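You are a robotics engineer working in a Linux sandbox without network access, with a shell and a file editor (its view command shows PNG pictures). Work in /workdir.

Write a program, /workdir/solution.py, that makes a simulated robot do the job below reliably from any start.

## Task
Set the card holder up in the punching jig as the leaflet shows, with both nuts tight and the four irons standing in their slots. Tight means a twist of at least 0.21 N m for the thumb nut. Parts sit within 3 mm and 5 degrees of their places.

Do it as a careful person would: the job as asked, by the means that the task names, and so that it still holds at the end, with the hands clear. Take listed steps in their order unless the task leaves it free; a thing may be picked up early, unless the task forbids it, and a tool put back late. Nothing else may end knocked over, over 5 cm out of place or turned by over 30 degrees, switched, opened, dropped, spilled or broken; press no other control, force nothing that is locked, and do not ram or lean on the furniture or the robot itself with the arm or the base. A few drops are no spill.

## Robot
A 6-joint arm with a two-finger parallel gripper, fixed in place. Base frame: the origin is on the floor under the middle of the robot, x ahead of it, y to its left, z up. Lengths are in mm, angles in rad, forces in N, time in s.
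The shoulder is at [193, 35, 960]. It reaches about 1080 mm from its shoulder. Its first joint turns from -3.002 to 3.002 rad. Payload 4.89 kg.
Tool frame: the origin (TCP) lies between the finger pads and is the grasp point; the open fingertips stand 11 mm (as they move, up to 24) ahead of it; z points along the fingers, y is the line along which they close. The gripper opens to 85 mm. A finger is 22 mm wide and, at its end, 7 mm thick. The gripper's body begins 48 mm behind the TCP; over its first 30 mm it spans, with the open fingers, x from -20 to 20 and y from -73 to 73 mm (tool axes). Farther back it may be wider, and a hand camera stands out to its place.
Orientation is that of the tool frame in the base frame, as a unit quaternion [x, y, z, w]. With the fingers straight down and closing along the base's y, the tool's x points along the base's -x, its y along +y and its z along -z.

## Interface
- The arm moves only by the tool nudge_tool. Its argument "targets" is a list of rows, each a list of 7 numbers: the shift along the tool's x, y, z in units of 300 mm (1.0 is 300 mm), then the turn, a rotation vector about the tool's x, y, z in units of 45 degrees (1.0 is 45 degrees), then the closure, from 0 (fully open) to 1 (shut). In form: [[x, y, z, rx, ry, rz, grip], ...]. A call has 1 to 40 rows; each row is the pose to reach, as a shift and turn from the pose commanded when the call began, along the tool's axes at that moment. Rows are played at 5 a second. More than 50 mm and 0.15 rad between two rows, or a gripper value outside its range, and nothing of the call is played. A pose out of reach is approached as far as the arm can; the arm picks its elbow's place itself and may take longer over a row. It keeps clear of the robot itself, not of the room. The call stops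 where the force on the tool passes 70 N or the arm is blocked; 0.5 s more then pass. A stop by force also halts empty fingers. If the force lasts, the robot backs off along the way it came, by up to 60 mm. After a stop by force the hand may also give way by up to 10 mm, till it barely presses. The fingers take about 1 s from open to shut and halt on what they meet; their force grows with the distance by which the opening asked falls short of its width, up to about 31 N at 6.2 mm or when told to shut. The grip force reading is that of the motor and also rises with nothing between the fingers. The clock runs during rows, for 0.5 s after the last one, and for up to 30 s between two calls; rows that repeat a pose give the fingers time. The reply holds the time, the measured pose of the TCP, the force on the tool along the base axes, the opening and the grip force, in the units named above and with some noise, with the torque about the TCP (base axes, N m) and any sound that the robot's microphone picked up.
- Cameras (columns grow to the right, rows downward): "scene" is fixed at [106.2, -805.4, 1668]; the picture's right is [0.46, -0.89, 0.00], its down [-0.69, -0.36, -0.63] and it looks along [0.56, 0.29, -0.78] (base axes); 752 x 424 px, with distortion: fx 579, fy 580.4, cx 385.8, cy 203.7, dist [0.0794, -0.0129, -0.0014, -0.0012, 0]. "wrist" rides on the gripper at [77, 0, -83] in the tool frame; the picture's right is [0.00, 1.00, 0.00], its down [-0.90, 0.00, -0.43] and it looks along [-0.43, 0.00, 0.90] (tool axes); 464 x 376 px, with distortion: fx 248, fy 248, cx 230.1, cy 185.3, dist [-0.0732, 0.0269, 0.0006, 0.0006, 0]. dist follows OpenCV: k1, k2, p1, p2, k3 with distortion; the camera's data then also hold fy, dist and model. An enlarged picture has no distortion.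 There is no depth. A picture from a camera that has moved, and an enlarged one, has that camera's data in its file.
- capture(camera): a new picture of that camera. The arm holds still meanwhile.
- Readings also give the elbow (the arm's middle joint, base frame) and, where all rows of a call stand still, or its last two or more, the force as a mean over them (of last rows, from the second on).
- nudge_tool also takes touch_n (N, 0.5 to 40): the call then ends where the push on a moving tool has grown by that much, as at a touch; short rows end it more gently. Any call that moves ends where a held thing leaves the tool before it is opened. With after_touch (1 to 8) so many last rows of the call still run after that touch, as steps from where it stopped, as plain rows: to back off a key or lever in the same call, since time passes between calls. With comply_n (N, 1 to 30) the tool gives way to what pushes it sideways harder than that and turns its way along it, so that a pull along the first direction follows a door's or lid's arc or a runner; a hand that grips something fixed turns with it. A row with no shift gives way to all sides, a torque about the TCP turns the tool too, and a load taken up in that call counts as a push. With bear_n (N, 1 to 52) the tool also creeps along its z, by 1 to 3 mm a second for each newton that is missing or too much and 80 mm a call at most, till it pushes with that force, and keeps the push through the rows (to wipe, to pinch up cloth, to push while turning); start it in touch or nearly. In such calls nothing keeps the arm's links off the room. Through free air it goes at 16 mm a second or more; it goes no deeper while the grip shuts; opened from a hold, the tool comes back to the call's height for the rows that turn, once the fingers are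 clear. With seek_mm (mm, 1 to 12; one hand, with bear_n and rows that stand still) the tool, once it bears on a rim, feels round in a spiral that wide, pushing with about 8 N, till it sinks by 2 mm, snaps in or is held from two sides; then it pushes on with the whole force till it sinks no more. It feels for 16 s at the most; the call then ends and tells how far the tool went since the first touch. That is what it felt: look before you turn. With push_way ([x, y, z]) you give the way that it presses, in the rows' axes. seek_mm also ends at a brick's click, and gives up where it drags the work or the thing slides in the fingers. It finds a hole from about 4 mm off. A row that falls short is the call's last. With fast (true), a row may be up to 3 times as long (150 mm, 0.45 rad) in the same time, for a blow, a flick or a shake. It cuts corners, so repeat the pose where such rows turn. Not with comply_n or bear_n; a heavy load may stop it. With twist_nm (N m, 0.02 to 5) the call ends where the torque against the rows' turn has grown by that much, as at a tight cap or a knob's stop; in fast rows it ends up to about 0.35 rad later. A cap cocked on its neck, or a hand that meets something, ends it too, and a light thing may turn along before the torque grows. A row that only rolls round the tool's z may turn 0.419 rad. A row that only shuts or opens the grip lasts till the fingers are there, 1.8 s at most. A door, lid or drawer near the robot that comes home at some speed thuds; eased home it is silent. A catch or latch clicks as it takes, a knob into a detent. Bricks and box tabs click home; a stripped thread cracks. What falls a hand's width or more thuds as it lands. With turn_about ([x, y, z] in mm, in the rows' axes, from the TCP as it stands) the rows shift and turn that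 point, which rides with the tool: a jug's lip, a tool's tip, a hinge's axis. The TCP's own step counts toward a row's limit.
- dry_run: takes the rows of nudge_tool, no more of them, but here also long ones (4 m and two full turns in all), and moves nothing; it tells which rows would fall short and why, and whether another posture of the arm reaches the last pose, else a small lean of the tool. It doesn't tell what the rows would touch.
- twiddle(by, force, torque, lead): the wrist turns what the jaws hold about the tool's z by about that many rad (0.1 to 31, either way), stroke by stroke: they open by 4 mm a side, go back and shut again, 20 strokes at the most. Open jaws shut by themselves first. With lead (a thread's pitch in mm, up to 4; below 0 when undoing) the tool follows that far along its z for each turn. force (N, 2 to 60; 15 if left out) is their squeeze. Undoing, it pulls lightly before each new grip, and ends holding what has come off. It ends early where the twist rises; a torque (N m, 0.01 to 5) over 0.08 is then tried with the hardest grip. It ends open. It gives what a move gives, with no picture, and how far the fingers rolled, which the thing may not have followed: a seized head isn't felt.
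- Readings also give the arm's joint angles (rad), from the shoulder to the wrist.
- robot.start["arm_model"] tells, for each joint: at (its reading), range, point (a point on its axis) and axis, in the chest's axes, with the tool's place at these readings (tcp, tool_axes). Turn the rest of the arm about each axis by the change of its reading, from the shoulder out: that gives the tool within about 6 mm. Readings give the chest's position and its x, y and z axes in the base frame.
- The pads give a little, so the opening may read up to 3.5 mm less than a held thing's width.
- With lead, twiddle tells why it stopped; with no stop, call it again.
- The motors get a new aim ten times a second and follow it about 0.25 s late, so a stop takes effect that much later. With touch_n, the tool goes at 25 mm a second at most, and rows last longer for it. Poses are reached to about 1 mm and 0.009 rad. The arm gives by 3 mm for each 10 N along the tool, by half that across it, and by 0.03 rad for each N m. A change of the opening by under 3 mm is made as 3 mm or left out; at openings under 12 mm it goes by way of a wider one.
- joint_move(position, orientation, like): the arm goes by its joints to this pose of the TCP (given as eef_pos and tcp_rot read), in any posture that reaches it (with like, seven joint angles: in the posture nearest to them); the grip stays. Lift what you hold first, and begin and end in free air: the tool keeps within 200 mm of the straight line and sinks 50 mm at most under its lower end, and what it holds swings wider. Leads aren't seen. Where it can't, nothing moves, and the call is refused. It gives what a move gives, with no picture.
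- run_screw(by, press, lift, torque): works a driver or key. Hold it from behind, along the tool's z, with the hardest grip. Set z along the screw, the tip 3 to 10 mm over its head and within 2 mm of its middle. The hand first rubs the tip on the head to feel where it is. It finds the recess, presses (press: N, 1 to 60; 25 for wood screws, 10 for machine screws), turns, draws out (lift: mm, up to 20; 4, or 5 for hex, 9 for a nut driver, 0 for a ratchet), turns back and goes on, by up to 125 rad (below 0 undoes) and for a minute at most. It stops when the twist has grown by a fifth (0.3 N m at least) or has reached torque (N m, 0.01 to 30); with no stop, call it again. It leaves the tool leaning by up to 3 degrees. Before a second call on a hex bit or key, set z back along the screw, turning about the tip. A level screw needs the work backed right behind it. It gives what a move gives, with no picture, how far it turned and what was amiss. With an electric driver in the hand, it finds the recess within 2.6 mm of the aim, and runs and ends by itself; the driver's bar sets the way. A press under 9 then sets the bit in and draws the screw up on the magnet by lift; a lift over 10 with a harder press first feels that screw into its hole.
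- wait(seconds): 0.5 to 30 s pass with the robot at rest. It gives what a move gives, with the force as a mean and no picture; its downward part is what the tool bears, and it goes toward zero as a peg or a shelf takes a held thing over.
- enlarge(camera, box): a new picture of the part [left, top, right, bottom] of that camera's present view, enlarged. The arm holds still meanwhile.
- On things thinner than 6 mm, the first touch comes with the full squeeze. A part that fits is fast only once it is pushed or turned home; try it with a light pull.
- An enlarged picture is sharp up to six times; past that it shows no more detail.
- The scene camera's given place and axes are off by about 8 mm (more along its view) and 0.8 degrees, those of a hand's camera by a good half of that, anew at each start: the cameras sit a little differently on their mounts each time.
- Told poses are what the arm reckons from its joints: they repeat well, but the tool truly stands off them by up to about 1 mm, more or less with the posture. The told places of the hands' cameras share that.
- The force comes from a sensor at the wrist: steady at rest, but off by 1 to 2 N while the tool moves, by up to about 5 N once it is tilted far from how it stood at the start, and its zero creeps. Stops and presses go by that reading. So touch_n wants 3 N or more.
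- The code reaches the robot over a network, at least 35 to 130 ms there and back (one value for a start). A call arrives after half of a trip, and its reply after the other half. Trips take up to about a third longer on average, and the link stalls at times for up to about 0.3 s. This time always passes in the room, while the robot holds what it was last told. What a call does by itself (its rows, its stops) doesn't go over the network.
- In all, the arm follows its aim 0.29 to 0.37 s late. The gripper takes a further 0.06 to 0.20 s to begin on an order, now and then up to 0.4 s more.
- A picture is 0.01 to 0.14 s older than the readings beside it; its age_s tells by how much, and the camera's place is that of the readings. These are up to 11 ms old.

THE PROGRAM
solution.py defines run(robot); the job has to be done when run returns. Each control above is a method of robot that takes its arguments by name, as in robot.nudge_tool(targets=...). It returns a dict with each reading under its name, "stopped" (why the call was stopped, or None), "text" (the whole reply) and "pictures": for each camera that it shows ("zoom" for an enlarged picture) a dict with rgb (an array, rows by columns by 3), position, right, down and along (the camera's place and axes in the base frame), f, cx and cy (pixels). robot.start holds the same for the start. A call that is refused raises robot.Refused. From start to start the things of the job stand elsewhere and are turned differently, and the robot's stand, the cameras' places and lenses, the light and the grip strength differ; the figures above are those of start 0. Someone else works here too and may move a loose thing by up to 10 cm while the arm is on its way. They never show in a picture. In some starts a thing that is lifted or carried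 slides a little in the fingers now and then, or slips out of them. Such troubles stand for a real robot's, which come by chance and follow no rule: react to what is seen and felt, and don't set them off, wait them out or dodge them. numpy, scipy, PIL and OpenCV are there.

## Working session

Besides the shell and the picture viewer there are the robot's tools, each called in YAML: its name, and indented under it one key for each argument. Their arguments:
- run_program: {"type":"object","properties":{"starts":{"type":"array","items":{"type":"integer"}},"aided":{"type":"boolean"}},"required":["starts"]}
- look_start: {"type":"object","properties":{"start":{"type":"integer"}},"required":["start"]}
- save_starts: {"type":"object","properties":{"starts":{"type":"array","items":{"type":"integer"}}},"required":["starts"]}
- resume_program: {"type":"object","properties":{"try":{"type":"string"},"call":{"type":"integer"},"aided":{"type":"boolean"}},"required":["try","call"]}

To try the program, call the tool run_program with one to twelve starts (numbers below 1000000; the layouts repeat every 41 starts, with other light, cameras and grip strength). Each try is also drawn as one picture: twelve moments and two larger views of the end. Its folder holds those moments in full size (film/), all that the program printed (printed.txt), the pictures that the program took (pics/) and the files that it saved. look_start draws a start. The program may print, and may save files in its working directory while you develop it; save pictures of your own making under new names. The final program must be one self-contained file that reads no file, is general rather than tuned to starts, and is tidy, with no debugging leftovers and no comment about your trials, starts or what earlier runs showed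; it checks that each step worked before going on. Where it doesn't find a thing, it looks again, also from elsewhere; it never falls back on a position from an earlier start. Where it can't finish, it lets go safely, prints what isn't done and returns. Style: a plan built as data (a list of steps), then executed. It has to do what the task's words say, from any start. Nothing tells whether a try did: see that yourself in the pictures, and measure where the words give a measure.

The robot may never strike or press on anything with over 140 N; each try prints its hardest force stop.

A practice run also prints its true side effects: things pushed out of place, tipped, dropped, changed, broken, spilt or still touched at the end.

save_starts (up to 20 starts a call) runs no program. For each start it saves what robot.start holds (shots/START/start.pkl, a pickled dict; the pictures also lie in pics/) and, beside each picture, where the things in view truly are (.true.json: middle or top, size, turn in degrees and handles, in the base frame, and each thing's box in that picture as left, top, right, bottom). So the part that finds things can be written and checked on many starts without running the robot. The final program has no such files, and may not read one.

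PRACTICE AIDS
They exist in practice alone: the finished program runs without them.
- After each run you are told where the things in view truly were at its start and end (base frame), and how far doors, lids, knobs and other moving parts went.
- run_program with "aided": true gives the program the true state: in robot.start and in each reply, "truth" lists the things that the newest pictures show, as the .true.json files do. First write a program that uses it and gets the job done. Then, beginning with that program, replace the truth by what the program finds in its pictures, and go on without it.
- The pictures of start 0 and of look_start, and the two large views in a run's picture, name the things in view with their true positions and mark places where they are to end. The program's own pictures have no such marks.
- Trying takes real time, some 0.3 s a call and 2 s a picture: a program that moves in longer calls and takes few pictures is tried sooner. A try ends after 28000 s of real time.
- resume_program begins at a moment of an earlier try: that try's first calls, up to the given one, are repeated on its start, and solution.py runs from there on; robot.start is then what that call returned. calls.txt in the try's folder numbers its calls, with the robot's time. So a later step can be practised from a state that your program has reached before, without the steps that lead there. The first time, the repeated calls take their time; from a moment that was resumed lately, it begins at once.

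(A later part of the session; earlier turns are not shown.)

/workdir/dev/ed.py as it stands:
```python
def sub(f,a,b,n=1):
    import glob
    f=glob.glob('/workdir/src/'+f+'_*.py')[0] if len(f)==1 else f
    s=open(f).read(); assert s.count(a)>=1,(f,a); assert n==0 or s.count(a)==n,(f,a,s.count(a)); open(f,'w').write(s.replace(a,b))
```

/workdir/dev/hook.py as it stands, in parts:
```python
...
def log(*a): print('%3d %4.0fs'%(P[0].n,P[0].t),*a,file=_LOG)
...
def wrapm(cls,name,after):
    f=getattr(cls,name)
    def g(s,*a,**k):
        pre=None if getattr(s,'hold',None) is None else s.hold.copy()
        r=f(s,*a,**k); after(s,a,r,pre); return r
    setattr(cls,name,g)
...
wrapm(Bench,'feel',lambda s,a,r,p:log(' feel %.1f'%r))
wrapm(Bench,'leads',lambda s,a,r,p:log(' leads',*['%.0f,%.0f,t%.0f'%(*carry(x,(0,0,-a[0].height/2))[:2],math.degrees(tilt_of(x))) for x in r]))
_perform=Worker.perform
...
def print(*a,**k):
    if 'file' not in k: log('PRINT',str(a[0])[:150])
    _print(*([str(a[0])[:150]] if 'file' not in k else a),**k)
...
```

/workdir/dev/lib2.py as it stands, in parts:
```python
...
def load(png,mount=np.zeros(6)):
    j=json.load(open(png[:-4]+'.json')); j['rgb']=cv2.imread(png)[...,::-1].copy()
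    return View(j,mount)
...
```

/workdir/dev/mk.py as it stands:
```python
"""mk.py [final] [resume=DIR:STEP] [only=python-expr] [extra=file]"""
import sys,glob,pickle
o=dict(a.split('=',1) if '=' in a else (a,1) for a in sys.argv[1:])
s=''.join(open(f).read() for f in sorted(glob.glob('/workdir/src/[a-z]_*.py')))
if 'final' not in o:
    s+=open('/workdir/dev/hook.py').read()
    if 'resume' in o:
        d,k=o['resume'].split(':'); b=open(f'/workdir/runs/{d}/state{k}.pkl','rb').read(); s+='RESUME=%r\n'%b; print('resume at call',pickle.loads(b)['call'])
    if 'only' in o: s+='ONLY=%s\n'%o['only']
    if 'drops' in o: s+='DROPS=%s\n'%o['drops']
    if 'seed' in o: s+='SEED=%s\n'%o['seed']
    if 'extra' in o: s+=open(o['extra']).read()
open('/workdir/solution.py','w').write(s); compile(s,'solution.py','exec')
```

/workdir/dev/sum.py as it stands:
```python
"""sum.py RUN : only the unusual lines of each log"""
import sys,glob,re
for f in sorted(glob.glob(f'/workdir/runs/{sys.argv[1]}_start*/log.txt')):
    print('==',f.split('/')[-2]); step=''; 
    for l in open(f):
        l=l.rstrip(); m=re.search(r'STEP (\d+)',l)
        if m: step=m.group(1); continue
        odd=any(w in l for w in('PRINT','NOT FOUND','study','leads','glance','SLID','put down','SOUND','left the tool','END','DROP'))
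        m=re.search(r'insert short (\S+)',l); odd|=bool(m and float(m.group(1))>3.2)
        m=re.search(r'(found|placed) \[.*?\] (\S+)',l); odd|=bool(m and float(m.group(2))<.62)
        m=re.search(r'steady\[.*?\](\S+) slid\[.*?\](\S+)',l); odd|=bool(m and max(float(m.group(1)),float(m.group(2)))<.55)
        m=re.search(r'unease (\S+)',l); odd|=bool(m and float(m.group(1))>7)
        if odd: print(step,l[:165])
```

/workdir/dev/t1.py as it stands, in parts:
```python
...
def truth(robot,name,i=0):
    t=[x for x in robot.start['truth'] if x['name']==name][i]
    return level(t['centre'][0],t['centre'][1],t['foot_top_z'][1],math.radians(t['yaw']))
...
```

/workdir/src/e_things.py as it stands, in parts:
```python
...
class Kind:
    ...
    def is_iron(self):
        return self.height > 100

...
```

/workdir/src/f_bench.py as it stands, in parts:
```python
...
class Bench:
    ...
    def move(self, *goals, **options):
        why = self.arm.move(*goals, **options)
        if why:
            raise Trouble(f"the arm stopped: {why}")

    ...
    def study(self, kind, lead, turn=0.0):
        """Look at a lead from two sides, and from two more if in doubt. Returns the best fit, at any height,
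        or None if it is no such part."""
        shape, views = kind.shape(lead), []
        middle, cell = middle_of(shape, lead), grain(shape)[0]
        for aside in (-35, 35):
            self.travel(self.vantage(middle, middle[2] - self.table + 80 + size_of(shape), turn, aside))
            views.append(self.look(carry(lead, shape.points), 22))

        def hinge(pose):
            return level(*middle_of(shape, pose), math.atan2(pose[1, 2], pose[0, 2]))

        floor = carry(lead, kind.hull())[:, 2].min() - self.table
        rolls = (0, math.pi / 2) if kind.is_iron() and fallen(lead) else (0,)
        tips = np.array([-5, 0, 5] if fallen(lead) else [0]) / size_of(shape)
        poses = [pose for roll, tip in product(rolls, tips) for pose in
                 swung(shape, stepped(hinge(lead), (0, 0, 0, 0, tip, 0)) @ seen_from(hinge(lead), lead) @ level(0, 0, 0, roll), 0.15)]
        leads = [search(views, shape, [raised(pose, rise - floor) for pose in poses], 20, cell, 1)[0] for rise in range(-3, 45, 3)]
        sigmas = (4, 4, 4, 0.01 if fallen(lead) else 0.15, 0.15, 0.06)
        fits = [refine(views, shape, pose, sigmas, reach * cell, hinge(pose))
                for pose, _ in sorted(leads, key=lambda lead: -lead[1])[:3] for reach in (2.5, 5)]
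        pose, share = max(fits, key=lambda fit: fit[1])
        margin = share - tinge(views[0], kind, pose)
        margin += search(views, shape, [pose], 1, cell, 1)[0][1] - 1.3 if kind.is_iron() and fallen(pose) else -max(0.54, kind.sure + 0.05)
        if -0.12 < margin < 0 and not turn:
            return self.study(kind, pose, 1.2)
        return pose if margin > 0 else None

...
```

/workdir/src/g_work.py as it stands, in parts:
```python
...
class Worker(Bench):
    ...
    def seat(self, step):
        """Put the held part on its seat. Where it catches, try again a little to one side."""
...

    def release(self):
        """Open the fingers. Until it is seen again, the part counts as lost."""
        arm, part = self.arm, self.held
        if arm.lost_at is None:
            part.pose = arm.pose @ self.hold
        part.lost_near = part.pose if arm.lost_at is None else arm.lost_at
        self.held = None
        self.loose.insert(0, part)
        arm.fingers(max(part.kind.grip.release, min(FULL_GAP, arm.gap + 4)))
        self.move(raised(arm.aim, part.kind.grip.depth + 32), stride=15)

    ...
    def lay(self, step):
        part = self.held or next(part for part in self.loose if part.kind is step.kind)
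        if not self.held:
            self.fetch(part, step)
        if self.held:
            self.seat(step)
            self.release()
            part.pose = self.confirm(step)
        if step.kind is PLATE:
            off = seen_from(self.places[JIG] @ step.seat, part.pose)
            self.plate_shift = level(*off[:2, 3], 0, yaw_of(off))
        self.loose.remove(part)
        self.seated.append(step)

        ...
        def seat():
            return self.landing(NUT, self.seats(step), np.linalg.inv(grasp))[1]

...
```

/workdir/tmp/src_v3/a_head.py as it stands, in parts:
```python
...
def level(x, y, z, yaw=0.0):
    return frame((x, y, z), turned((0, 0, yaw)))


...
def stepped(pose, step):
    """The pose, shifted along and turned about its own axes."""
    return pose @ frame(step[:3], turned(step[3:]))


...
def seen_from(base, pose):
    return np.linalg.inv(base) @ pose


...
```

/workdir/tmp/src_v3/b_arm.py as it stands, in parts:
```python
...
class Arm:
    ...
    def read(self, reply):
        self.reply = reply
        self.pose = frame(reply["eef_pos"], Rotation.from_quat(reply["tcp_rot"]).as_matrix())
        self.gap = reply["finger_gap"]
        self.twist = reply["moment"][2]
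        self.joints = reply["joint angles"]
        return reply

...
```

resume_program:
  try: "030_start41"
  call: 99
  aided: true

```text
start 41: the program ran to its end; ended at 204 s after 21 calls; force stops 0; side effects: none; picture: runs/035_start41/film.png
truly, at the start (base frame, mm): punching jig middle [775.0, -340.0, 775.0], turned -5.0 degrees; punching pad middle [693.0, 76.0, 760.0], turned -98.0 degrees; tan back panel middle [671.0, -47.0, 764.0], turned -102.0 degrees; brown pocket panel middle [649.0, -170.0, 764.0], turned -97.0 degrees; clear guide plate middle [650.0, -535.0, 779.0], turned -87.0 degrees; fibre washer middle [573.0, -493.0, 765.0], turned -87.0 degrees; fibre washer middle [576.0, -543.0, 765.0], turned -87.0 degrees; narrow stitching iron middle [578.0, -683.0, 807.0], turned -87.0 degrees; narrow stitching iron middle [574.0, -593.0, 807.0], turned -87.0 degrees; wide stitching iron middle [580.0, -728.0, 807.0], turned -87.0 degrees; wide stitching iron middle [576.0, -638.0, 807.0], turned -87.0 degrees; thumb nut middle [661.0, -654.0, 770.0], turned -87.0 degrees; thumb nut middle [664.0, -714.0, 770.0], turned -87.0 degrees; leather tray middle [671.0, -47.0, 756.0], turned -100.0 degrees
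truly, at the end (base frame, mm): punching jig middle [775.0, -340.0, 775.0], turned -5.0 degrees; punching pad middle [775.0, -340.0, 769.0], turned 175.0 degrees; tan back panel middle [775.0, -340.0, 775.0], turned -5.0 degrees; brown pocket panel middle [773.0, -354.0, 777.0], turned -5.0 degrees; clear guide plate middle [650.0, -535.0, 779.0], turned -87.0 degrees; fibre washer middle [573.0, -493.0, 765.0], turned -87.0 degrees; fibre washer middle [576.0, -543.0, 765.0], turned -87.0 degrees; narrow stitching iron middle [578.0, -683.0, 807.0], turned -87.0 degrees; narrow stitching iron middle [574.0, -593.0, 807.0], turned -87.0 degrees; wide stitching iron middle [580.0, -728.0, 807.0], turned -87.0 degrees; wide stitching iron middle [576.0, -638.0, 807.0], turned -87.0 degrees; thumb nut middle [661.0, -654.0, 770.0], turned -87.0 degrees; thumb nut middle [664.0, -714.0, 770.0], turned -87.0 degrees; tape backing scrap middle [988.0, -451.0, 750.0], its own corners [[972.0, -449.0, 750.0], [973.0, -458.0, 750.0], [1002.0, -453.0, 750.0], [1000.0, -446.0, 750.0]], 100% lying open; pencil middle [1024.0, -438.0, 754.0], turned -176.0 degrees; leather card holder middle [1006.0, -232.0, 751.0], turned -69.0 degrees
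smooth the brown pocket panel: the brown pocket panel does not lie flat
```

```bash
cd /workdir && cut -c1-170 runs/035_start41/log.txt; python3 dev/mk.py
```

```text
 99    0s STEP 4 smooth the brown pocket panel (real 121s)
106  176s  feel 6.4
106  176s PRINT smooth the brown pocket panel: the brown pocket panel does not lie flat
114  190s  feel -0.6
119  201s  feel -0.6
120  204s END real 147s
```

run_program:
  starts: [82,84,85,88,89,91,98,101]
  aided: true

```text
start 82: the program ran to its end; ended at 1278 s after 560 calls; force stops 0; side effects: none; picture: runs/036_start82/film.png
truly, at the start (base frame, mm): punching jig middle [775.0, -340.0, 775.0], turned -5.0 degrees; punching pad middle [693.0, 76.0, 760.0], turned -98.0 degrees; tan back panel middle [671.0, -47.0, 764.0], turned -102.0 degrees; brown pocket panel middle [649.0, -170.0, 764.0], turned -97.0 degrees; clear guide plate middle [650.0, -535.0, 779.0], turned -87.0 degrees; fibre washer middle [573.0, -493.0, 765.0], turned -87.0 degrees; fibre washer middle [576.0, -543.0, 765.0], turned -87.0 degrees; narrow stitching iron middle [578.0, -683.0, 807.0], turned -87.0 degrees; narrow stitching iron middle [574.0, -593.0, 807.0], turned -87.0 degrees; wide stitching iron middle [580.0, -728.0, 807.0], turned -87.0 degrees; wide stitching iron middle [576.0, -638.0, 807.0], turned -87.0 degrees; thumb nut middle [661.0, -654.0, 770.0], turned -87.0 degrees; thumb nut middle [664.0, -714.0, 770.0], turned -87.0 degrees; leather tray middle [671.0, -47.0, 756.0], turned -100.0 degrees
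truly, at the end (base frame, mm): punching jig middle [775.0, -340.0, 775.0], turned -5.0 degrees; punching pad middle [775.0, -341.0, 769.0], turned 175.0 degrees; tan back panel middle [776.0, -340.0, 775.0], turned -5.0 degrees; brown pocket panel middle [774.0, -354.0, 777.0], turned -5.0 degrees; clear guide plate middle [775.0, -341.0, 798.0], turned -5.0 degrees; fibre washer middle [828.0, -359.0, 785.0], turned -69.0 degrees; narrow stitching iron middle [821.0, -326.0, 828.0], turned -95.0 degrees; narrow stitching iron middle [731.0, -317.0, 828.0], turned -95.0 degrees; wide stitching iron middle [789.0, -368.0, 830.0], turned 175.0 degrees; wide stitching iron middle [757.0, -364.0, 830.0], turned -5.0 degrees; thumb nut middle [719.0, -349.0, 803.0], turned -140.0 degrees; thumb nut middle [828.0, -359.0, 803.0], turned -125.0 degrees; pencil middle [1024.0, -438.0, 754.0], turned -176.0 degrees; leather card holder middle [1006.0, -232.0, 751.0], turned -69.0 degrees; mallet middle [981.0, -546.0, 757.0], turned -177.0 degrees; four-prong pricking iron middle [1071.0, -339.0, 752.0], turned -37.0 degrees
stand the right wide stitching iron: the arm stopped: stopped in row 14: the held thing left the tool; the commanded pose is now the measured one
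stand the right wide stitching iron: the fingers missed the wide stitching iron

start 84: the program ran to its end; ended at 1051 s after 474 calls; force stops 0; side effects: none; picture: runs/036_start84/film.png
truly, at the start (base frame, mm): punching jig middle [630.0, -244.0, 775.0], turned -172.0 degrees; punching pad middle [606.0, 163.0, 760.0], turned -96.0 degrees; tan back panel middle [589.0, 39.0, 764.0], turned -100.0 degrees; brown pocket panel middle [572.0, -85.0, 764.0], turned -95.0 degrees; clear guide plate middle [610.0, -473.0, 779.0], turned -91.0 degrees; fibre washer middle [536.0, -426.0, 765.0], turned -91.0 degrees; fibre washer middle [535.0, -476.0, 765.0], turned -91.0 degrees; narrow stitching iron middle [529.0, -616.0, 807.0], turned -91.0 degrees; narrow stitching iron middle [530.0, -526.0, 807.0], turned -91.0 degrees; wide stitching iron middle [528.0, -661.0, 807.0], turned -91.0 degrees; wide stitching iron middle [529.0, -571.0, 807.0], turned -91.0 degrees; thumb nut middle [613.0, -593.0, 770.0], turned -91.0 degrees; thumb nut middle [612.0, -653.0, 770.0], turned -91.0 degrees; iron tray middle [579.0, -542.0, 765.0], turned -91.0 degrees
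truly, at the end (base frame, mm): punching jig middle [630.0, -244.0, 775.0], turned -172.0 degrees; punching pad middle [630.0, -244.0, 769.0], turned -172.0 degrees; tan back panel middle [630.0, -244.0, 775.0], turned 8.0 degrees; brown pocket panel middle [628.0, -231.0, 777.0], turned -173.0 degrees; clear guide plate middle [630.0, -244.0, 798.0], turned -172.0 degrees; fibre washer middle [682.0, -223.0, 785.0], turned -112.0 degrees; narrow stitching iron middle [586.0, -268.0, 828.0], turned -82.0 degrees; narrow stitching iron middle [676.0, -257.0, 828.0], turned -82.0 degrees; wide stitching iron middle [610.0, -216.0, 830.0], turned 8.0 degrees; wide stitching iron middle [641.0, -212.0, 830.0], turned 8.0 degrees; thumb nut middle [682.0, -223.0, 803.0], turned -127.0 degrees; thumb nut middle [574.0, -237.0, 803.0], turned -84.0 degrees; leather tray middle [589.0, 39.0, 756.0], turned -98.0 degrees; iron tray middle [576.0, -542.0, 765.0], turned -91.0 degrees; tape backing scrap middle [938.0, -351.0, 750.0], its own corners [[922.0, -349.0, 750.0], [923.0, -358.0, 750.0], [952.0, -353.0, 750.0], [950.0, -346.0, 750.0]], 100% lying open; leather card holder middle [956.0, -132.0, 751.0], turned -69.0 degrees
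smooth the brown pocket panel: the brown pocket panel does not lie flat
stand the left wide stitching iron: the arm stopped: stopped in row 5: the held thing left the tool; the commanded pose is now the measured one

start 85: the program ran to its end; ended at 1080 s after 485 calls; force stops 0; side effects: none; picture: runs/036_start85/film.png
truly, at the start (base frame, mm): punching jig middle [681.0, -378.0, 775.0], turned 28.0 degrees; punching pad middle [641.0, 63.0, 760.0], turned -79.0 degrees; tan back panel middle [660.0, -61.0, 764.0], turned -83.0 degrees; brown pocket panel middle [680.0, -184.0, 764.0], turned -78.0 degrees; clear guide plate middle [664.0, -574.0, 779.0], turned -95.0 degrees; fibre washer middle [593.0, -523.0, 765.0], turned -95.0 degrees; fibre washer middle [589.0, -573.0, 765.0], turned -95.0 degrees; narrow stitching iron middle [574.0, -712.0, 807.0], turned -95.0 degrees; narrow stitching iron middle [581.0, -623.0, 807.0], turned -95.0 degrees; wide stitching iron middle [570.0, -757.0, 807.0], turned -95.0 degrees; wide stitching iron middle [577.0, -668.0, 807.0], turned -95.0 degrees; thumb nut middle [659.0, -694.0, 770.0], turned -95.0 degrees; thumb nut middle [655.0, -754.0, 770.0], turned -95.0 degrees
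truly, at the end (base frame, mm): punching jig middle [681.0, -378.0, 775.0], turned 28.0 degrees; punching pad middle [681.0, -378.0, 769.0], turned 28.0 degrees; tan back panel middle [681.0, -378.0, 775.0], turned 28.0 degrees; brown pocket panel middle [687.0, -391.0, 777.0], turned 28.0 degrees; clear guide plate middle [681.0, -378.0, 798.0], turned 28.0 degrees; fibre washer middle [735.0, -365.0, 785.0], turned -92.0 degrees; narrow stitching iron middle [712.0, -341.0, 828.0], turned -63.0 degrees; narrow stitching iron middle [634.0, -382.0, 828.0], turned -62.0 degrees; wide stitching iron middle [709.0, -396.0, 830.0], turned 28.0 degrees; wide stitching iron middle [681.0, -411.0, 830.0], turned 27.0 degrees; thumb nut middle [639.0, -416.0, 803.0], turned -75.0 degrees; thumb nut middle [736.0, -365.0, 803.0], turned -69.0 degrees; iron tray middle [628.0, -642.0, 765.0], turned -95.0 degrees; tape backing scrap middle [988.0, -451.0, 750.0], its own corners [[972.0, -449.0, 750.0], [973.0, -458.0, 750.0], [1002.0, -453.0, 750.0], [1000.0, -446.0, 750.0]], 100% lying open; pencil middle [1024.0, -438.0, 754.0], turned -176.0 degrees; punching leaflet middle [825.0, -757.0, 883.0], turned -102.0 degrees
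lay the punching pad: the arm stopped: stopped in row 19: the held thing left the tool; the commanded pose is now the measured one
smooth the brown pocket panel: the brown pocket panel does not lie flat

start 88: the program ran to its end; ended at 988 s after 444 calls; force stops 0; side effects: none; picture: runs/036_start88/film.png
truly, at the start (base frame, mm): punching jig middle [676.0, -224.0, 775.0], turned -99.0 degrees; punching pad middle [518.0, 205.0, 760.0], turned -87.0 degrees; tan back panel middle [520.0, 80.0, 764.0], turned -91.0 degrees; brown pocket panel middle [523.0, -45.0, 764.0], turned -86.0 degrees; clear guide plate middle [552.0, -411.0, 779.0], turned -89.0 degrees; fibre washer middle [476.0, -368.0, 765.0], turned -89.0 degrees; fibre washer middle [477.0, -418.0, 765.0], turned -89.0 degrees; narrow stitching iron middle [477.0, -558.0, 807.0], turned -89.0 degrees; narrow stitching iron middle [474.0, -468.0, 807.0], turned -89.0 degrees; wide stitching iron middle [478.0, -603.0, 807.0], turned -89.0 degrees; wide stitching iron middle [475.0, -513.0, 807.0], turned -89.0 degrees; thumb nut middle [560.0, -531.0, 770.0], turned -89.0 degrees; thumb nut middle [562.0, -591.0, 770.0], turned -89.0 degrees; iron tray middle [524.0, -482.0, 765.0], turned -89.0 degrees
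truly, at the end (base frame, mm): punching jig middle [676.0, -224.0, 775.0], turned -99.0 degrees; punching pad middle [676.0, -223.0, 769.0], turned 81.0 degrees; tan back panel middle [677.0, -223.0, 775.0], turned -100.0 degrees; brown pocket panel middle [663.0, -221.0, 777.0], turned -99.0 degrees; clear guide plate middle [676.0, -223.0, 798.0], turned -99.0 degrees; fibre washer middle [653.0, -275.0, 785.0], turned -39.0 degrees; narrow stitching iron middle [688.0, -270.0, 828.0], turned -9.0 degrees; narrow stitching iron middle [703.0, -182.0, 828.0], turned -9.0 degrees; wide stitching iron middle [648.0, -234.0, 830.0], turned -99.0 degrees; wide stitching iron middle [653.0, -204.0, 830.0], turned -99.0 degrees; thumb nut middle [671.0, -168.0, 803.0], turned -46.0 degrees; thumb nut middle [654.0, -275.0, 803.0], turned -11.0 degrees; tape backing scrap middle [888.0, -301.0, 750.0], its own corners [[872.0, -299.0, 750.0], [873.0, -308.0, 750.0], [902.0, -303.0, 750.0], [900.0, -296.0, 750.0]], 100% lying open; pencil middle [924.0, -288.0, 754.0], turned -176.0 degrees; iron tray middle [523.0, -482.0, 765.0], turned -89.0 degrees; mallet middle [881.0, -396.0, 757.0], turned -177.0 degrees
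smooth the brown pocket panel: the brown pocket panel does not lie flat

start 89: the program ran to its end; ended at 1052 s after 493 calls; force stops 0; side effects: none; picture: runs/036_start89/film.png
truly, at the start (base frame, mm): punching jig middle [670.0, -310.0, 775.0], turned -90.0 degrees; punching pad middle [571.0, 126.0, 760.0], turned -82.0 degrees; tan back panel middle [584.0, 2.0, 764.0], turned -86.0 degrees; brown pocket panel middle [597.0, -123.0, 764.0], turned -81.0 degrees; clear guide plate middle [611.0, -537.0, 779.0], turned -93.0 degrees; fibre washer middle [538.0, -488.0, 765.0], turned -93.0 degrees; fibre washer middle [536.0, -538.0, 765.0], turned -93.0 degrees; narrow stitching iron middle [523.0, -677.0, 807.0], turned -93.0 degrees; narrow stitching iron middle [529.0, -588.0, 807.0], turned -93.0 degrees; wide stitching iron middle [521.0, -722.0, 807.0], turned -93.0 degrees; wide stitching iron middle [526.0, -632.0, 807.0], turned -93.0 degrees; thumb nut middle [609.0, -657.0, 770.0], turned -93.0 degrees; thumb nut middle [605.0, -717.0, 770.0], turned -93.0 degrees; leather tray middle [584.0, 2.0, 756.0], turned -84.0 degrees; iron tray middle [577.0, -605.0, 765.0], turned -93.0 degrees
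truly, at the end (base frame, mm): punching jig middle [670.0, -310.0, 775.0], turned -90.0 degrees; punching pad middle [670.0, -310.0, 769.0], turned -90.0 degrees; tan back panel middle [670.0, -310.0, 775.0], turned -90.0 degrees; brown pocket panel middle [655.0, -309.0, 777.0], turned -90.0 degrees; clear guide plate middle [670.0, -309.0, 798.0], turned -90.0 degrees; fibre washer middle [655.0, -364.0, 785.0], turned -31.0 degrees; narrow stitching iron middle [689.0, -354.0, 828.0], turned 0.0 degrees; narrow stitching iron middle [689.0, -263.0, 828.0], turned 0.0 degrees; wide stitching iron middle [640.0, -325.0, 830.0], turned -90.0 degrees; wide stitching iron middle [640.0, -293.0, 830.0], turned -90.0 degrees; thumb nut middle [656.0, -255.0, 803.0], turned -42.0 degrees; thumb nut middle [656.0, -364.0, 803.0], turned -26.0 degrees; iron tray middle [573.0, -605.0, 765.0], turned -94.0 degrees; tape backing scrap middle [938.0, -401.0, 750.0], its own corners [[922.0, -399.0, 750.0], [923.0, -408.0, 750.0], [952.0, -403.0, 750.0], [950.0, -396.0, 750.0]], 100% lying open; leather tray middle [589.0, 2.0, 756.0], turned -85.0 degrees; pencil middle [974.0, -388.0, 754.0], turned -176.0 degrees
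lay the tan back panel: the tan back panel is not in the fingers as it should be
lay the tan back panel: the tan back panel is not in the fingers as it should be
smooth the brown pocket panel: the brown pocket panel does not lie flat

start 91: the program ran to its end; ended at 957 s after 444 calls; force stops 0; side effects: none; picture: runs/036_start91/film.png
truly, at the start (base frame, mm): punching jig middle [770.0, -310.0, 775.0], turned -90.0 degrees; punching pad middle [711.0, 135.0, 760.0], turned -80.0 degrees; tan back panel middle [728.0, 12.0, 764.0], turned -84.0 degrees; brown pocket panel middle [745.0, -112.0, 764.0], turned -79.0 degrees; clear guide plate middle [706.0, -492.0, 779.0], turned -89.0 degrees; fibre washer middle [630.0, -447.0, 765.0], turned -89.0 degrees; fibre washer middle [631.0, -497.0, 765.0], turned -89.0 degrees; narrow stitching iron middle [628.0, -638.0, 807.0], turned -89.0 degrees; narrow stitching iron middle [627.0, -548.0, 807.0], turned -89.0 degrees; wide stitching iron middle [629.0, -683.0, 807.0], turned -89.0 degrees; wide stitching iron middle [628.0, -593.0, 807.0], turned -89.0 degrees; thumb nut middle [712.0, -612.0, 770.0], turned -89.0 degrees; thumb nut middle [713.0, -672.0, 770.0], turned -89.0 degrees; leather tray middle [728.0, 12.0, 756.0], turned -82.0 degrees
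truly, at the end (base frame, mm): punching jig middle [770.0, -310.0, 775.0], turned -90.0 degrees; punching pad middle [771.0, -310.0, 769.0], turned -90.0 degrees; tan back panel middle [771.0, -310.0, 775.0], turned -90.0 degrees; brown pocket panel middle [756.0, -310.0, 777.0], turned -90.0 degrees; clear guide plate middle [770.0, -311.0, 798.0], turned -90.0 degrees; fibre washer middle [756.0, -365.0, 785.0], turned -29.0 degrees; narrow stitching iron middle [790.0, -358.0, 828.0], turned 0.0 degrees; narrow stitching iron middle [789.0, -264.0, 828.0], turned 0.0 degrees; wide stitching iron middle [745.0, -327.0, 830.0], turned -90.0 degrees; wide stitching iron middle [740.0, -295.0, 830.0], turned -90.0 degrees; thumb nut middle [756.0, -256.0, 803.0], turned -39.0 degrees; thumb nut middle [756.0, -365.0, 803.0], turned 5.0 degrees; iron tray middle [675.0, -562.0, 765.0], turned -89.0 degrees; tape backing scrap middle [1038.0, -401.0, 750.0], its own corners [[1021.0, -400.0, 750.0], [1023.0, -408.0, 750.0], [1052.0, -403.0, 750.0], [1050.0, -396.0, 750.0]], 100% lying open; pencil middle [1074.0, -388.0, 754.0], turned -176.0 degrees; leather tray middle [728.0, 12.0, 756.0], turned -82.0 degrees
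lay the punching pad: the arm stopped: stopped in row 5: the held thing left the tool; the commanded pose is now the measured one

start 98: the program ran to its end; ended at 1041 s after 472 calls; force stops 0; side effects: none; picture: runs/036_start98/film.png
truly, at the start (base frame, mm): punching jig middle [693.0, 325.0, 775.0], turned -45.0 degrees; punching pad middle [305.0, 593.0, 760.0], turned -43.0 degrees; tan back panel middle [394.0, 505.0, 764.0], turned -47.0 degrees; brown pocket panel middle [482.0, 417.0, 764.0], turned -42.0 degrees; clear guide plate middle [798.0, 140.0, 779.0], turned -48.0 degrees; fibre washer middle [712.0, 124.0, 765.0], turned -48.0 degrees; fibre washer middle [746.0, 86.0, 765.0], turned -48.0 degrees; narrow stitching iron middle [836.0, -21.0, 807.0], turned -48.0 degrees; narrow stitching iron middle [776.0, 46.0, 807.0], turned -48.0 degrees; wide stitching iron middle [866.0, -54.0, 807.0], turned -48.0 degrees; wide stitching iron middle [806.0, 13.0, 807.0], turned -48.0 degrees; thumb nut middle [882.0, 54.0, 770.0], turned -48.0 degrees; thumb nut middle [922.0, 9.0, 770.0], turned -48.0 degrees
truly, at the end (base frame, mm): punching jig middle [693.0, 326.0, 775.0], turned -45.0 degrees; punching pad middle [693.0, 326.0, 769.0], turned 135.0 degrees; tan back panel middle [694.0, 326.0, 775.0], turned -45.0 degrees; brown pocket panel middle [684.0, 316.0, 777.0], turned -45.0 degrees; clear guide plate middle [694.0, 325.0, 798.0], turned -45.0 degrees; fibre washer middle [722.0, 277.0, 785.0], turned 17.0 degrees; narrow stitching iron middle [740.0, 307.0, 828.0], turned 45.0 degrees; narrow stitching iron middle [674.0, 372.0, 828.0], turned 45.0 degrees; wide stitching iron middle [684.0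, 294.0, 830.0], turned -45.0 degrees; wide stitching iron middle [662.0, 316.0, 830.0], turned -45.0 degrees; thumb nut middle [645.0, 355.0, 803.0], turned 2.0 degrees; thumb nut middle [722.0, 277.0, 803.0], turned 25.0 degrees; iron tray middle [822.0, 67.0, 765.0], turned -48.0 degrees; tape backing scrap middle [947.0, 450.0, 750.0], its own corners [[934.0, 440.0, 750.0], [941.0, 435.0, 750.0], [958.0, 459.0, 750.0], [952.0, 462.0, 750.0]], 100% lying open; pencil middle [963.0, 485.0, 754.0], turned -131.0 degrees; leather card holder middle [805.0, 617.0, 751.0], turned -24.0 degrees
lay the punching pad: the arm stopped: stopped in row 17: the held thing left the tool; the commanded pose is now the measured one

start 101: the program ran to its end; ended at 1042 s after 442 calls; force stops 0; side effects: none; picture: runs/036_start101/film.png
truly, at the start (base frame, mm): punching jig middle [216.0, 714.0, 775.0], turned -110.0 degrees; punching pad middle [-219.0, 573.0, 760.0], turned 17.0 degrees; tan back panel middle [-98.0, 605.0, 764.0], turned 13.0 degrees; brown pocket panel middle [23.0, 637.0, 764.0], turned 18.0 degrees; clear guide plate middle [403.0, 628.0, 779.0], turned -2.0 degrees; fibre washer middle [355.0, 555.0, 765.0], turned -2.0 degrees; fibre washer middle [405.0, 553.0, 765.0], turned -2.0 degrees; narrow stitching iron middle [545.0, 543.0, 807.0], turned -2.0 degrees; narrow stitching iron middle [455.0, 547.0, 807.0], turned -2.0 degrees; wide stitching iron middle [590.0, 541.0, 807.0], turned -2.0 degrees; wide stitching iron middle [500.0, 545.0, 807.0], turned -2.0 degrees; thumb nut middle [523.0, 628.0, 770.0], turned -2.0 degrees; thumb nut middle [583.0, 626.0, 770.0], turned -2.0 degrees; leather tray middle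 [-98.0, 605.0, 756.0], turned 15.0 degrees
truly, at the end (base frame, mm): punching jig middle [216.0, 714.0, 775.0], turned -110.0 degrees; punching pad middle [216.0, 714.0, 769.0], turned 70.0 degrees; tan back panel middle [216.0, 714.0, 775.0], turned 70.0 degrees; brown pocket panel middle [202.0, 718.0, 777.0], turned -109.0 degrees; clear guide plate middle [217.0, 714.0, 798.0], turned -110.0 degrees; fibre washer middle [221.0, 770.0, 785.0], turned -49.0 degrees; narrow stitching iron middle [219.0, 664.0, 828.0], turned -20.0 degrees; narrow stitching iron middle [250.0, 750.0, 828.0], turned -20.0 degrees; wide stitching iron middle [184.0, 709.0, 830.0], turned 70.0 degrees; wide stitching iron middle [194.0, 739.0, 830.0], turned 70.0 degrees; thumb nut middle [222.0, 770.0, 803.0], turned -66.0 degrees; thumb nut middle [185.0, 667.0, 803.0], turned -53.0 degrees; tape backing scrap middle [301.0, 938.0, 750.0], its own corners [[299.0, 922.0, 750.0], [308.0, 923.0, 750.0], [303.0, 952.0, 750.0], [296.0, 950.0, 750.0]], 100% lying open; leather card holder middle [82.0, 956.0, 751.0], turned 21.0 degrees; pencil middle [288.0, 974.0, 754.0], turned -86.0 degrees; leather tray middle [-98.0, 605.0, 756.0], turned 15.0 degrees
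```

```bash
cd /workdir && python3 dev/sum.py 036 | cut -c1-150; grep -h feel runs/036_*/log.txt | awk '{printf "%s ",$4}'
```

```text
== 036_start101
16 397  964s  held SLID steady[-1.5 0.4 -0.0 y-0.0 t0.2]0.96 slid[0.1 0.5 -1.9 y0.0 t0.5]0.94 gap 8.0 T[-0.2 -0.5  1. ] y0 t0
17 442 1042s END real 1297s
== 036_start82
5 118  212s  found [651.6 -532.7 786.0 y-87.3 t0.0] 0.59 T[-1.6 -2.3 -2.9] y0 t0
5 127  229s  glance punching jig 0.25 [-0.1 0.4 0.0 y-0.0 t0.0]
5 142  252s  insert short 19.3 [-0.3  0.2] [0.0, 0.1, -1.9]
5 147  258s  glance punching jig 0.30 [0.1 0.5 0.0 y0.0 t0.0]
6 169  298s  glance punching jig 0.66 [0.4 -1.2 40.1 y-0.0 t0.0]
6 177  310s  insert short 12.7 [-0.3 -1.1] [-0.2, -1.0, -0.9]
6 188  326s  insert short 13.2 [-0.2 -1.3] [0.0, -0.5, 0.7]
7 221  378s  insert short 13.6 [-0.3 -0.5] [0.5, 0.0, -0.7]
10 302  665s  held  steady[-0.1 0.7 -0.3 y0.0 t2.6]0.50 slid[-0.1 0.7 -0.4 y0.0 t2.6]0.54 gap 27.3 T[-1.1 -0.7 -0.5] y-16 t2
17 454 1083s    STOP nudge_tool stopped in row 14: the held thing left the tool; the commanded pose is [772.3, -421.0, 997.9]
17 454 1083s    SOUND heard: thud, thud
17 454 1083s PRINT stand the right wide stitching iron: the arm stopped: stopped in row 14: the held thing left the tool; the commanded pose is now th
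17 462 1093s  study [790.6 -367.8 883.5 y-5.5 t0.0] -> OK [778.5 -364.7 858.0 y-4.2 t1.0] 0.64 T[-21.6  -3.5  24. ] y-1 t1
17 462 1093s  grasp unease 21.0 lean 0.02 wrist -0.6
17 465 1098s  NOT FOUND [786.8 -358.1 858.0 y2.7 t0.0] 0.49 T[-30.8  -9.9  24. ] y-8 t1
17 465 1098s  grasp unease 8.4 lean 0.00 wrist -0.7
17 470 1104s  NOT FOUND [773.3 -368.5 858.0 y7.4 t0.0] 0.57 T[-17.3   0.5  24. ] y-12 t1
17 470 1104s  grasp unease 28.0 lean 0.00 wrist -0.8
17 477 1115s    STOP nudge_tool stopped in row 2: the held thing left the tool; the commanded pose is  [772.0, -362.9, 856.8]
17 477 1115s PRINT stand the right wide stitching iron: the fingers missed the wide stitching iron
17 486 1127s  study [771.6 -362.7 858.3 y-5.5 t0.0] -> OK [758.7 -358.9 883.1 y-5.4 t3.9] 0.87 T[-1.1 -1.6 -1.2] y0 t4
17 492 1135s  study [790.6 -367.8 883.5 y-5.5 t0.0] -> no [771.2 -362.0 869.2 y-10.4 t4.0] 0.44 T[-12.    0.9  12.7] y5 t4
17 498 1140s  leads 794,-426,t90 702,-507,t90 793,-423,t90
17 505 1151s  study [829.9 -387.3 762.5 y-43.3 t90.0] -> OK [826.4 -387.4 767.5 y-38.9 t80.3] 0.62 T[-2.7 -0.4  2.3] y-0 t78
17 505 1151s  grasp unease 15.6 lean 0.90 wrist -1.2
17 505 1151s  grasp unease 13.5 lean 0.30 wrist -1.5
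17 522 1200s  put down [701.5 127.6 759.5 y-10.1 t90.2]
17 528 1209s  study [701.5 127.6 759.5 y-10.1 t90.2] -> OK [703.0 127.3 757.8 y-10.2 t90.1] 0.58 T[-1.7 -0.6  1.1] y0 t90
17 542 1244s  held SLID steady[-0.1 -4.7 -0.7 y0.0 t2.4]0.34 slid[-0.1 0.5 -3.1 y-0.0 t1.5]0.79 gap 8.1 T[-0.4  0.6  0.6] y0 t2
17 546 1250s  held SLID steady[-0.1 -3.7 -1.1 y-0.0 t4.5]0.78 slid[-0.1 -0.9 -0.6 y-0.0 t3.2]0.74 gap 8.1 T[-1.  -1.1  2. ] y0 t0
17 560 1278s END real 1528s
== 036_start84
1  49   77s  held SLID steady[-3.1 -1.4 -0.1 y-0.0 t0.5]0.69 slid[0.4 -0.5 -2.9 y0.0 t0.3]0.75 gap 63.9 T[-0.3  0.3 -0.8] y1 t0
3 100  162s  insert short 6.9 [ 0.2 -0.2] [0.1, 0.0, 0.2]
3 114  181s  placed [-0.4 1.2 -0.8 y0.9 t0.0] 0.54 T[-0.9  0.5  0.1] y-0 t5
4 126  204s PRINT smooth the brown pocket panel: the brown pocket panel does not lie flat
7 207  328s  insert short 14.0 [-0.1 -1. ] [-0.2, -1.1, -0.2]
8 241  377s  held SLID steady[-2.8 0.3 -0.1 y-0.0 t3.1]0.33 slid[-0.2 0.1 -4.5 y-0.0 t2.5]0.66 gap 26.9 T[-0.1  1.7 -0.2] y-15 t0
16 420  960s    STOP nudge_tool stopped in row 5: the held thing left the tool; the commanded pose is  [527.4, -572.4, 890.4]
16 420  960s PRINT stand the left wide stitching iron: the arm stopped: stopped in row 5: the held thing left the tool; the commanded pose is now the 
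16 428  970s  study [527.8 -572.8 859.9 y-91.4 t0.0] -> OK [523.3 -572.1 859.9 y-91.8 t3.7] 0.85 T[ 0.3  1.1 -0. ] y1 t4
16 441  991s  held SLID steady[-2.2 -0.3 -0.0 y-0.0 t0.3]1.00 slid[0.2 -0.4 -2.8 y0.0 t0.7]1.00 gap 8.1 T[-1.6 -0.3  2.9] y-0 t0
17 474 1051s END real 1258s
== 036_start85
1  42   75s    STOP nudge_tool stopped in row 19: the held thing left the tool; the commanded pose is [682.4, -374.3, 831.0]
1  42   75s PRINT lay the punching pad: the arm stopped: stopped in row 19: the held thing left the tool; the commanded pose is now the measured one
1  50   86s  study [681.7 -378.2 774.4 y27.4 t0.0] -> no [708.3 -385.3 786.0 y31.3 t21.3] 0.11 T[-27.9  49.5 -12.4] y-4 t18
1  56   90s  leads 687,-336,t0 688,-336,t0 634,-402,t0 639,-366,t0 637,-369,t0 717,-336,t0
1  62   97s  study [686.5 -335.5 768.4 y27.5 t0.0] -> OK [679.5 -335.0 790.1 y27.2 t18.8] 0.82 T[ -0.9   0.3 -16.4] y-0 t18
3 128  207s  insert short 6.8 [ 0.  -0.4] [0.5, 0.4, 0.4]
3 141  225s  placed [-0.9 -0.5 0.2 y0.9 t0.0] 0.51 T[-1.  -0.4 -0.4] y0 t5
4 149  240s PRINT smooth the brown pocket panel: the brown pocket panel does not lie flat
5 167  272s  glance iron tray 0.53 [-2.7 3.1 0.0 y0.1 t0.0]
6 193  312s  glance iron tray 0.52 [-3.2 1.5 0.0 y0.1 t0.0]
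7 213  342s  glance iron tray 0.68 [-3.6 1.7 0.0 y0.1 t0.0]
7 224  359s  glance punching jig 0.68 [-0.7 0.1 40.1 y0.0 t0.0]
8 240  383s  glance iron tray 0.72 [-4.2 3.7 0.0 y0.1 t0.0]
10 304  636s  glance iron tray 0.69 [-4.1 4.1 0.0 y-0.0 t0.0]
14 392  924s  held SLID steady[-1.8 0.9 -0.0 y-0.0 t1.0]0.96 slid[-0.1 0.9 -2.0 y-0.0 t0.3]0.96 gap 8.2 T[-1.   0.2 -0.7] y-1 t0
17 472 1057s  held SLID steady[-1.7 -0.0 -0.0 y-0.0 t0.5]0.85 slid[0.1 -0.1 -1.5 y0.0 t0.5]0.85 gap 8.2 T[-1.1 -1.   0.6] y1 t0
17 485 1080s END real 1277s
== 036_start88
3  93  156s  placed [-0.6 -0.8 0.1 y0.1 t0.0] 0.47 T[-0.4 -0.   0. ] y0 t5
4 100  169s PRINT smooth the brown pocket panel: the brown pocket panel does not lie flat
5 127  213s  glance punching jig 0.32 [-0.0 -0.2 0.0 y-0.0 t0.0]
17 421  951s  held SLID steady[-1.6 0.5 -0.0 y-0.0 t0.6]0.97 slid[0.0 0.5 -2.0 y-0.0 t0.3]0.97 gap 8.0 T[-0.7 -0.4  2. ] y0 t0
17 444  988s END real 1217s
== 036_start89
1  36   57s  NOT FOUND [569.8 125.9 764.4 y-82.0 t0.0] 0.86 T[1.2 0.1 0.6] y0 t0
1  47   74s  glance punching jig 0.29 [-0.3 0.6 0.0 y0.4 t0.0]
2  57   91s  NOT FOUND [582.9 2.0 764.9 y-86.0 t0.0] 0.87 T[ 1.1 -0.   0.1] y-0 t0
2  78  125s  insert short 4.4 [ 0.5 -0.9] [0.0, 0.1, 0.7]
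2  81  128s  glance punching jig 0.27 [-0.3 -0.0 0.0 y-0.3 t0.0]
2  87  138s  insert short 10.6 [0.5 0.2] [-0.3, 0.1, 0.5]
2  92  142s PRINT lay the tan back panel: the tan back panel is not in the fingers as it should be
2  95  146s  glance punching jig 0.54 [1.1 0.2 0.0 y-0.0 t0.0]
2  96  146s PRINT lay the tan back panel: the tan back panel is not in the fingers as it should be
2 103  161s  put down [570.6 107.2 766.9 y-84.3 t0.3]
2 109  169s  study [570.6 107.2 766.9 y-84.3 t0.3] -> OK [569.2 112.6 756.6 y-85.0 t0.4] 0.91 T[1.8 0.4 0.4] y-0 t0
2 109  169s  grasp unease 7.2 lean 0.46 wrist 1.2
3 138  215s  glance leather tray 0.56 [-20.5 6.4 0.0 y-1.5 t0.0]
3 138  215s  NOT FOUND [597.3 -121.0 763.8 y-85.6 t0.0] 0.56 T[ 1.7 -1.   1.2] y4 t0
3 151  233s  glance punching jig 0.49 [-1.0 -0.3 0.0 y-0.2 t0.0]
3 161  248s  placed [0.1 -0.5 -0.4 y0.8 t0.0] 0.53 T[ 2.  -0.1  0.7] y0 t5
4 168  261s PRINT smooth the brown pocket panel: the brown pocket panel does not lie flat
5 183  287s  glance iron tray 0.58 [-4.9 -0.9 0.0 y-0.2 t0.0]
6 207  323s  glance iron tray 0.46 [-5.8 -1.0 0.0 y-0.2 t0.0]
7 229  356s  glance iron tray 0.60 [-6.3 -1.2 0.0 y-0.3 t0.0]
8 249  388s  glance iron tray 0.69 [-6.7 -0.4 0.0 y-0.2 t0.0]
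10 302  608s  glance iron tray 0.68 [-6.4 -0.7 0.0 y-0.1 t0.0]
14 406  906s  held SLID steady[-1.6 0.6 0.0 y-0.0 t0.6]1.00 slid[0.0 0.6 -1.8 y0.0 t0.6]1.00 gap 8.1 T[0.8 0.5 2.3] y0 t0
17 493 1052s END real 1270s
== 036_start91
1  40   67s    STOP nudge_tool stopped in row 5: the held thing left the tool; the commanded pose is  [710.8, 134.0, 807.2]
1  40   67s PRINT lay the punching pad: the arm stopped: stopped in row 5: the held thing left the tool; the commanded pose is now the measured one
1  48   77s  study [711.0 133.9 764.9 y-80.1 t0.0] -> OK [711.6 134.4 765.2 y-81.6 t0.3] 0.93 T[-0.6  1.6 -0.2] y-0 t0
5 141  223s  glance punching jig 0.32 [0.2 0.4 0.0 y0.1 t0.0]
17 444  957s END real 1159s
== 036_start98
1  50   86s    STOP nudge_tool stopped in row 17: the held thing left the tool; the commanded pose is [589.3, 442.0, 830.1]
1  50   86s PRINT lay the punching pad: the arm stopped: stopped in row 17: the held thing left the tool; the commanded pose is now the measured one
1  57   92s  leads 564,483,t0 656,362,t0
1  63   99s  study [564.4 483.1 767.6 y0.0 t0.0] -> OK [565.0 482.4 766.1 y0.1 t5.5] 0.91 T[-0.7 -0.  -6.1] y-0 t6
1  76  119s  glance punching jig 0.37 [-1.1 0.1 0.0 y-0.0 t0.0]
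5 161  260s  glance punching jig 0.32 [1.1 0.3 0.0 y-0.0 t0.0]
16 447  996s  placed [-0.3 -2.0 0.1 y-0.2 t1.1] 0.58 T[-0.9 -1.4 -0.6] y-0 t1
17 460 1020s  held SLID steady[-1.5 0.5 -0.0 y-0.0 t0.5]0.97 slid[0.0 0.6 -1.9 y0.0 t0.3]0.97 gap 8.0 T[-0.8 -0.   1.8] y-0 t0
17 472 1041s END real 1251s
13.9 -0.9 -1.0 -4.7 -0.7 -0.6 -1.5 1.6 6.2 -0.7 -0.8 -4.1 5.9 -0.8 -0.8 11.9 5.8 -0.9 -0.8 7.9 5.9 -0.7 -0.7 -3.4 -0.8 -0.9 0.7 -0.8 -0.7 
```

```bash
cd /workdir && cat > dev/y5.py <<'E'
import pickle,sys,glob,numpy as np,math
def last(run):
    f=open(f'{run}/truth.pkl','rb'); L=[]
    while True:
        try: L.append(pickle.load(f))
        except EOFError: break
    return L
for run in sorted(sum([glob.glob(f'/workdir/runs/{r}_start*') for r in sys.argv[1:]],[])):
    L=last(run); jig=[t for n,T in L for t in T if t['name']=='punching jig'][-1]
    a=math.radians(jig['yaw']); R=np.array([[math.cos(a),math.sin(a)],[-math.sin(a),math.cos(a)]])
    out={}
    for n,T in L[-3:]:
        for t in T:
            if 'stitching' in t['name']:
                p=R@(np.array(t['centre'][:2])-jig['centre'][:2])
                seats=[(s*45.5,19) if 'narrow' in t['name'] else (s*16,-28) for s in(-1,1)]
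                s=min(seats,key=lambda s:np.linalg.norm(p-s)); d=p-s
                if np.linalg.norm(d)<15: out[s]='(%.1f %.1f t%s)'%(*d,t.get('tilt'))
    print(run[-12:],*[out[k] for k in sorted(out)])
if len(sys.argv)==2: print([t for t in L[-1][1] if 'stitching' in t['name']][0])
E
python3 dev/y5.py 036; python3 dev/y5.py 030 031 032
```

```text
036_start101 (0.0 0.6 t1) (0.0 -1.2 t2) (-0.4 -0.4 t1) (0.5 0.9 t1)
/036_start82 (-0.3 0.1 t1) (0.2 2.5 t4) (0.4 1.3 t3) (-0.9 -1.0 t1)
/036_start84 (1.8 0.3 t1) (0.7 -2.2 t3) (-0.1 -2.5 t2) (1.4 -1.4 t1)
/036_start85 (2.1 -0.5 t1) (0.5 -1.1 t0) (0.3 -1.0 t0) (-0.8 -0.9 t0)
/036_start88 (-0.2 1.1 t0) (-0.2 2.2 t3) (-1.7 1.9 t2) (-1.9 0.0 t2)
/036_start89 (-1.5 0.0 t1) (-1.0 -2.0 t2) (-1.0 -2.0 t2) (-1.5 -0.0 t1)
/036_start91 (-0.5 0.0 t2) (1.0 -2.0 t3) (1.0 3.0 t3) (2.5 1.0 t3)
/036_start98 (-0.5 0.1 t2) (1.2 -1.0 t1) (0.3 -1.0 t0) (1.2 0.8 t1)
{'name': 'narrow stitching iron', 'centre': [740.0, 307.0, 828.0], 'size': [14.0, 8.0, 105.0], 'yaw': 45.0, 'tilt': 1, 'foot_top_z': [776.0, 881.0]}
/030_start10 (-1.5 -1.0 t3) (0.0 1.0 t2)
/030_start15 (2.5 -1.0 t1)
/030_start16 (1.0 0.1 t1) (0.4 -1.7 t3)
/030_start17 (1.0 0.5 t1) (-0.5 2.4 t2)
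/030_start19 (-0.9 0.3 t1) (0.4 -2.2 t5)
/030_start41 (-0.3 0.1 t0) (0.4 -0.5 t1)
/031_start15 (1.5 0.0 t2) (-1.0 -1.0 t2) (-1.0 2.0 t2) (1.5 1.0 t2)
/031_start17 (-2.0 -0.4 t2) (-0.5 -1.2 t1) (-0.0 -1.0 t0) (-1.5 -0.2 t2)
/031_start43 (-0.9 1.1 t2) (-0.1 -2.5 t4) (-2.4 0.2 t3)
/031_start44 (2.6 0.4 t4) (0.3 -1.0 t1) (2.8 -0.5 t4)
/031_start47 (0.4 1.2 t3)
/031_start48 (-2.5 0.0 t2) (-3.5 1.0 t4)
/032_start43 (-2.7 -1.0 t4) (-0.6 -0.2 t1) (0.4 -2.2 t1) (-2.0 -1.2 t4)
/032_start44 (2.6 0.4 t3) (0.1 2.5 t4) (-0.1 2.5 t4) (0.1 -1.4 t0)
/032_start47 (0.8 2.3 t3) (1.0 0.5 t1)
/032_start48 (2.5 1.0 t4) (0.0 2.0 t3) (-0.0 1.0 t1) (1.5 -0.0 t1)
/032_start50 (-2.5 0.0 t4) (-0.0 -2.0 t1) (-1.5 -0.0 t2)
/032_start57 (1.7 0.8 t3) (-0.3 1.8 t2) (-0.4 -1.7 t4) (-1.7 0.8 t1)
```

```bash
cd /workdir && python3 - <<'E'
exec(open('dev/ed.py').read())
sub('f','-max(0.54, kind.sure + 0.05)','-kind.sure - 0.14')
sub('g','''    def release(self):
''','''    def lean_iron(self):
        """An iron cannot balance on its tip. Leant a little on one wall of its slot, it does not topple across to the other."""
        tip = self.arm.pose @ self.hold @ level(0, 0, -self.held.kind.height)
        self.move(stepped(tip, (0, 1.8, 0, -0.018, 0, 0)) @ seen_from(tip, self.arm.aim), stride=0.8)

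    def release(self):
''')
sub('g','''            self.seat(step)
            self.release()
''','''            self.seat(step)
            if step.kind.is_iron():
                self.lean_iron()
            self.release()
''')
sub('dev/hook.py',"wrapm(Bench,'leads'","wrapm(Worker,'lean_iron',lambda s,a,r,p:log(' lean',s.arm.reply['wrist_force'],np.round((s.arm.pose-s.arm.aim)[:3,3],1)))\nwrapm(Bench,'leads'")
E
python3 dev/mk.py resume=036_start91:14; sed -n '/STEP 14/,$p' runs/036_start91/log.txt | cut -c1-150
```

```text
resume at call 337
337  786s STEP 14 stand the left narrow stitching iron (real 1014s)
342  794s  found [627.1 -547.8 860.3 y-89.5 t0.0] 1.00 T[-0.1 -0.2 -0.3] y0 t1
352  810s  held  steady[0.2 -1.5 0.0 y-0.0 t0.6]1.00 slid[-0.2 -1.5 0.4 y-0.0 t0.7]1.00 gap 7.9 T[0.3 1.3 0. ] y-0 t0
356  814s  held  steady[-0.8 0.2 0.0 y0.0 t0.1]0.91 slid[0.1 0.2 -0.9 y-0.0 t0.3]0.91 gap 7.9 T[ 0.2  1.7 -0.3] y-0 t0
359  822s  insert short 0.4 [ 0.1 -0.2] [-1.3, -1.4, 0.5]
362  826s  placed [0.4 3.2 0.1 y0.2 t3.3] 0.88 T[-0.5  2.4  0. ] y-0 t2
362  826s STEP 15 stand the right narrow stitching iron (real 1046s)
365  830s  found [627.8 -637.9 860.2 y-89.5 t0.0] 0.94 T[ 0.2 -0.1 -0.2] y0 t1
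375  848s  held  steady[-0.8 -0.6 0.0 y-0.0 t0.6]1.00 slid[-0.1 -0.6 -0.8 y-0.0 t0.3]1.00 gap 7.9 T[-0.1  0.8 -0.8] y-0 t0
379  851s  held  steady[-0.1 -0.2 0.0 y-0.0 t0.1]1.00 slid[0.0 -0.2 -0.1 y-0.0 t0.1]1.00 gap 7.9 T[ 0.2  1.6 -0.4] y-0 t0
382  859s  insert short 0.3 [0.6 0.1] [-0.8, -0.5, 0.6]
385  863s  placed [1.0 -5.3 -0.1 y-1.8 t2.7] 0.95 T[ 0.1 -1.   0. ] y-0 t3
385  863s STEP 16 stand the left wide stitching iron (real 1079s)
388  868s  found [627.0 -594.3 860.2 y-89.4 t0.0] 0.98 T[ 1.   1.3 -0.2] y0 t1
398  884s  held  steady[-1.3 0.7 -0.0 y-0.0 t0.5]1.00 slid[0.0 0.7 -1.5 y0.0 t0.3]1.00 gap 7.9 T[ 0.4  1.1 -0.3] y-0 t0
402  888s  held  steady[0.4 -0.2 -0.0 y0.0 t0.2]0.81 slid[0.0 -0.2 0.4 y0.0 t0.2]0.81 gap 7.9 T[-0.3  1.5 -0.4] y-0 t0
414  905s   settle 10 [ 0.07 -0.28]
415  910s  insert short -0.4 [0.5 0. ] [-0.7, -1.5, 0.5]
418  914s  placed [-0.2 -4.7 0.1 y-0.1 t3.5] 0.97 T[-2.1  1.  -1. ] y-0 t3
418  914s STEP 17 stand the right wide stitching iron (real 1123s)
422  920s  found [627.0 -684.1 860.3 y-89.6 t0.0] 0.93 T[ 1.   1.1 -0.3] y1 t1
432  937s  held  steady[-0.5 0.5 -0.0 y-0.0 t0.6]0.80 slid[-0.1 0.5 -0.6 y-0.0 t0.4]0.80 gap 7.9 T[ 0.1  1.1 -0.1] y-0 t0
436  942s  held  steady[-0.7 -0.9 -0.0 y-0.0 t1.1]0.94 slid[0.1 -0.9 -1.0 y-0.0 t1.1]0.94 gap 7.9 T[ 0.1  0.4 -0.9] y-0 t0
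440  952s  insert short -0.2 [0.3 0.4] [-0.8, -0.5, -0.1]
443  955s  placed [-0.0 5.1 0.1 y-0.0 t2.8] 0.87 T[ 2.8  0.9 -1. ] y-0 t3
444  957s END real 1159s
```

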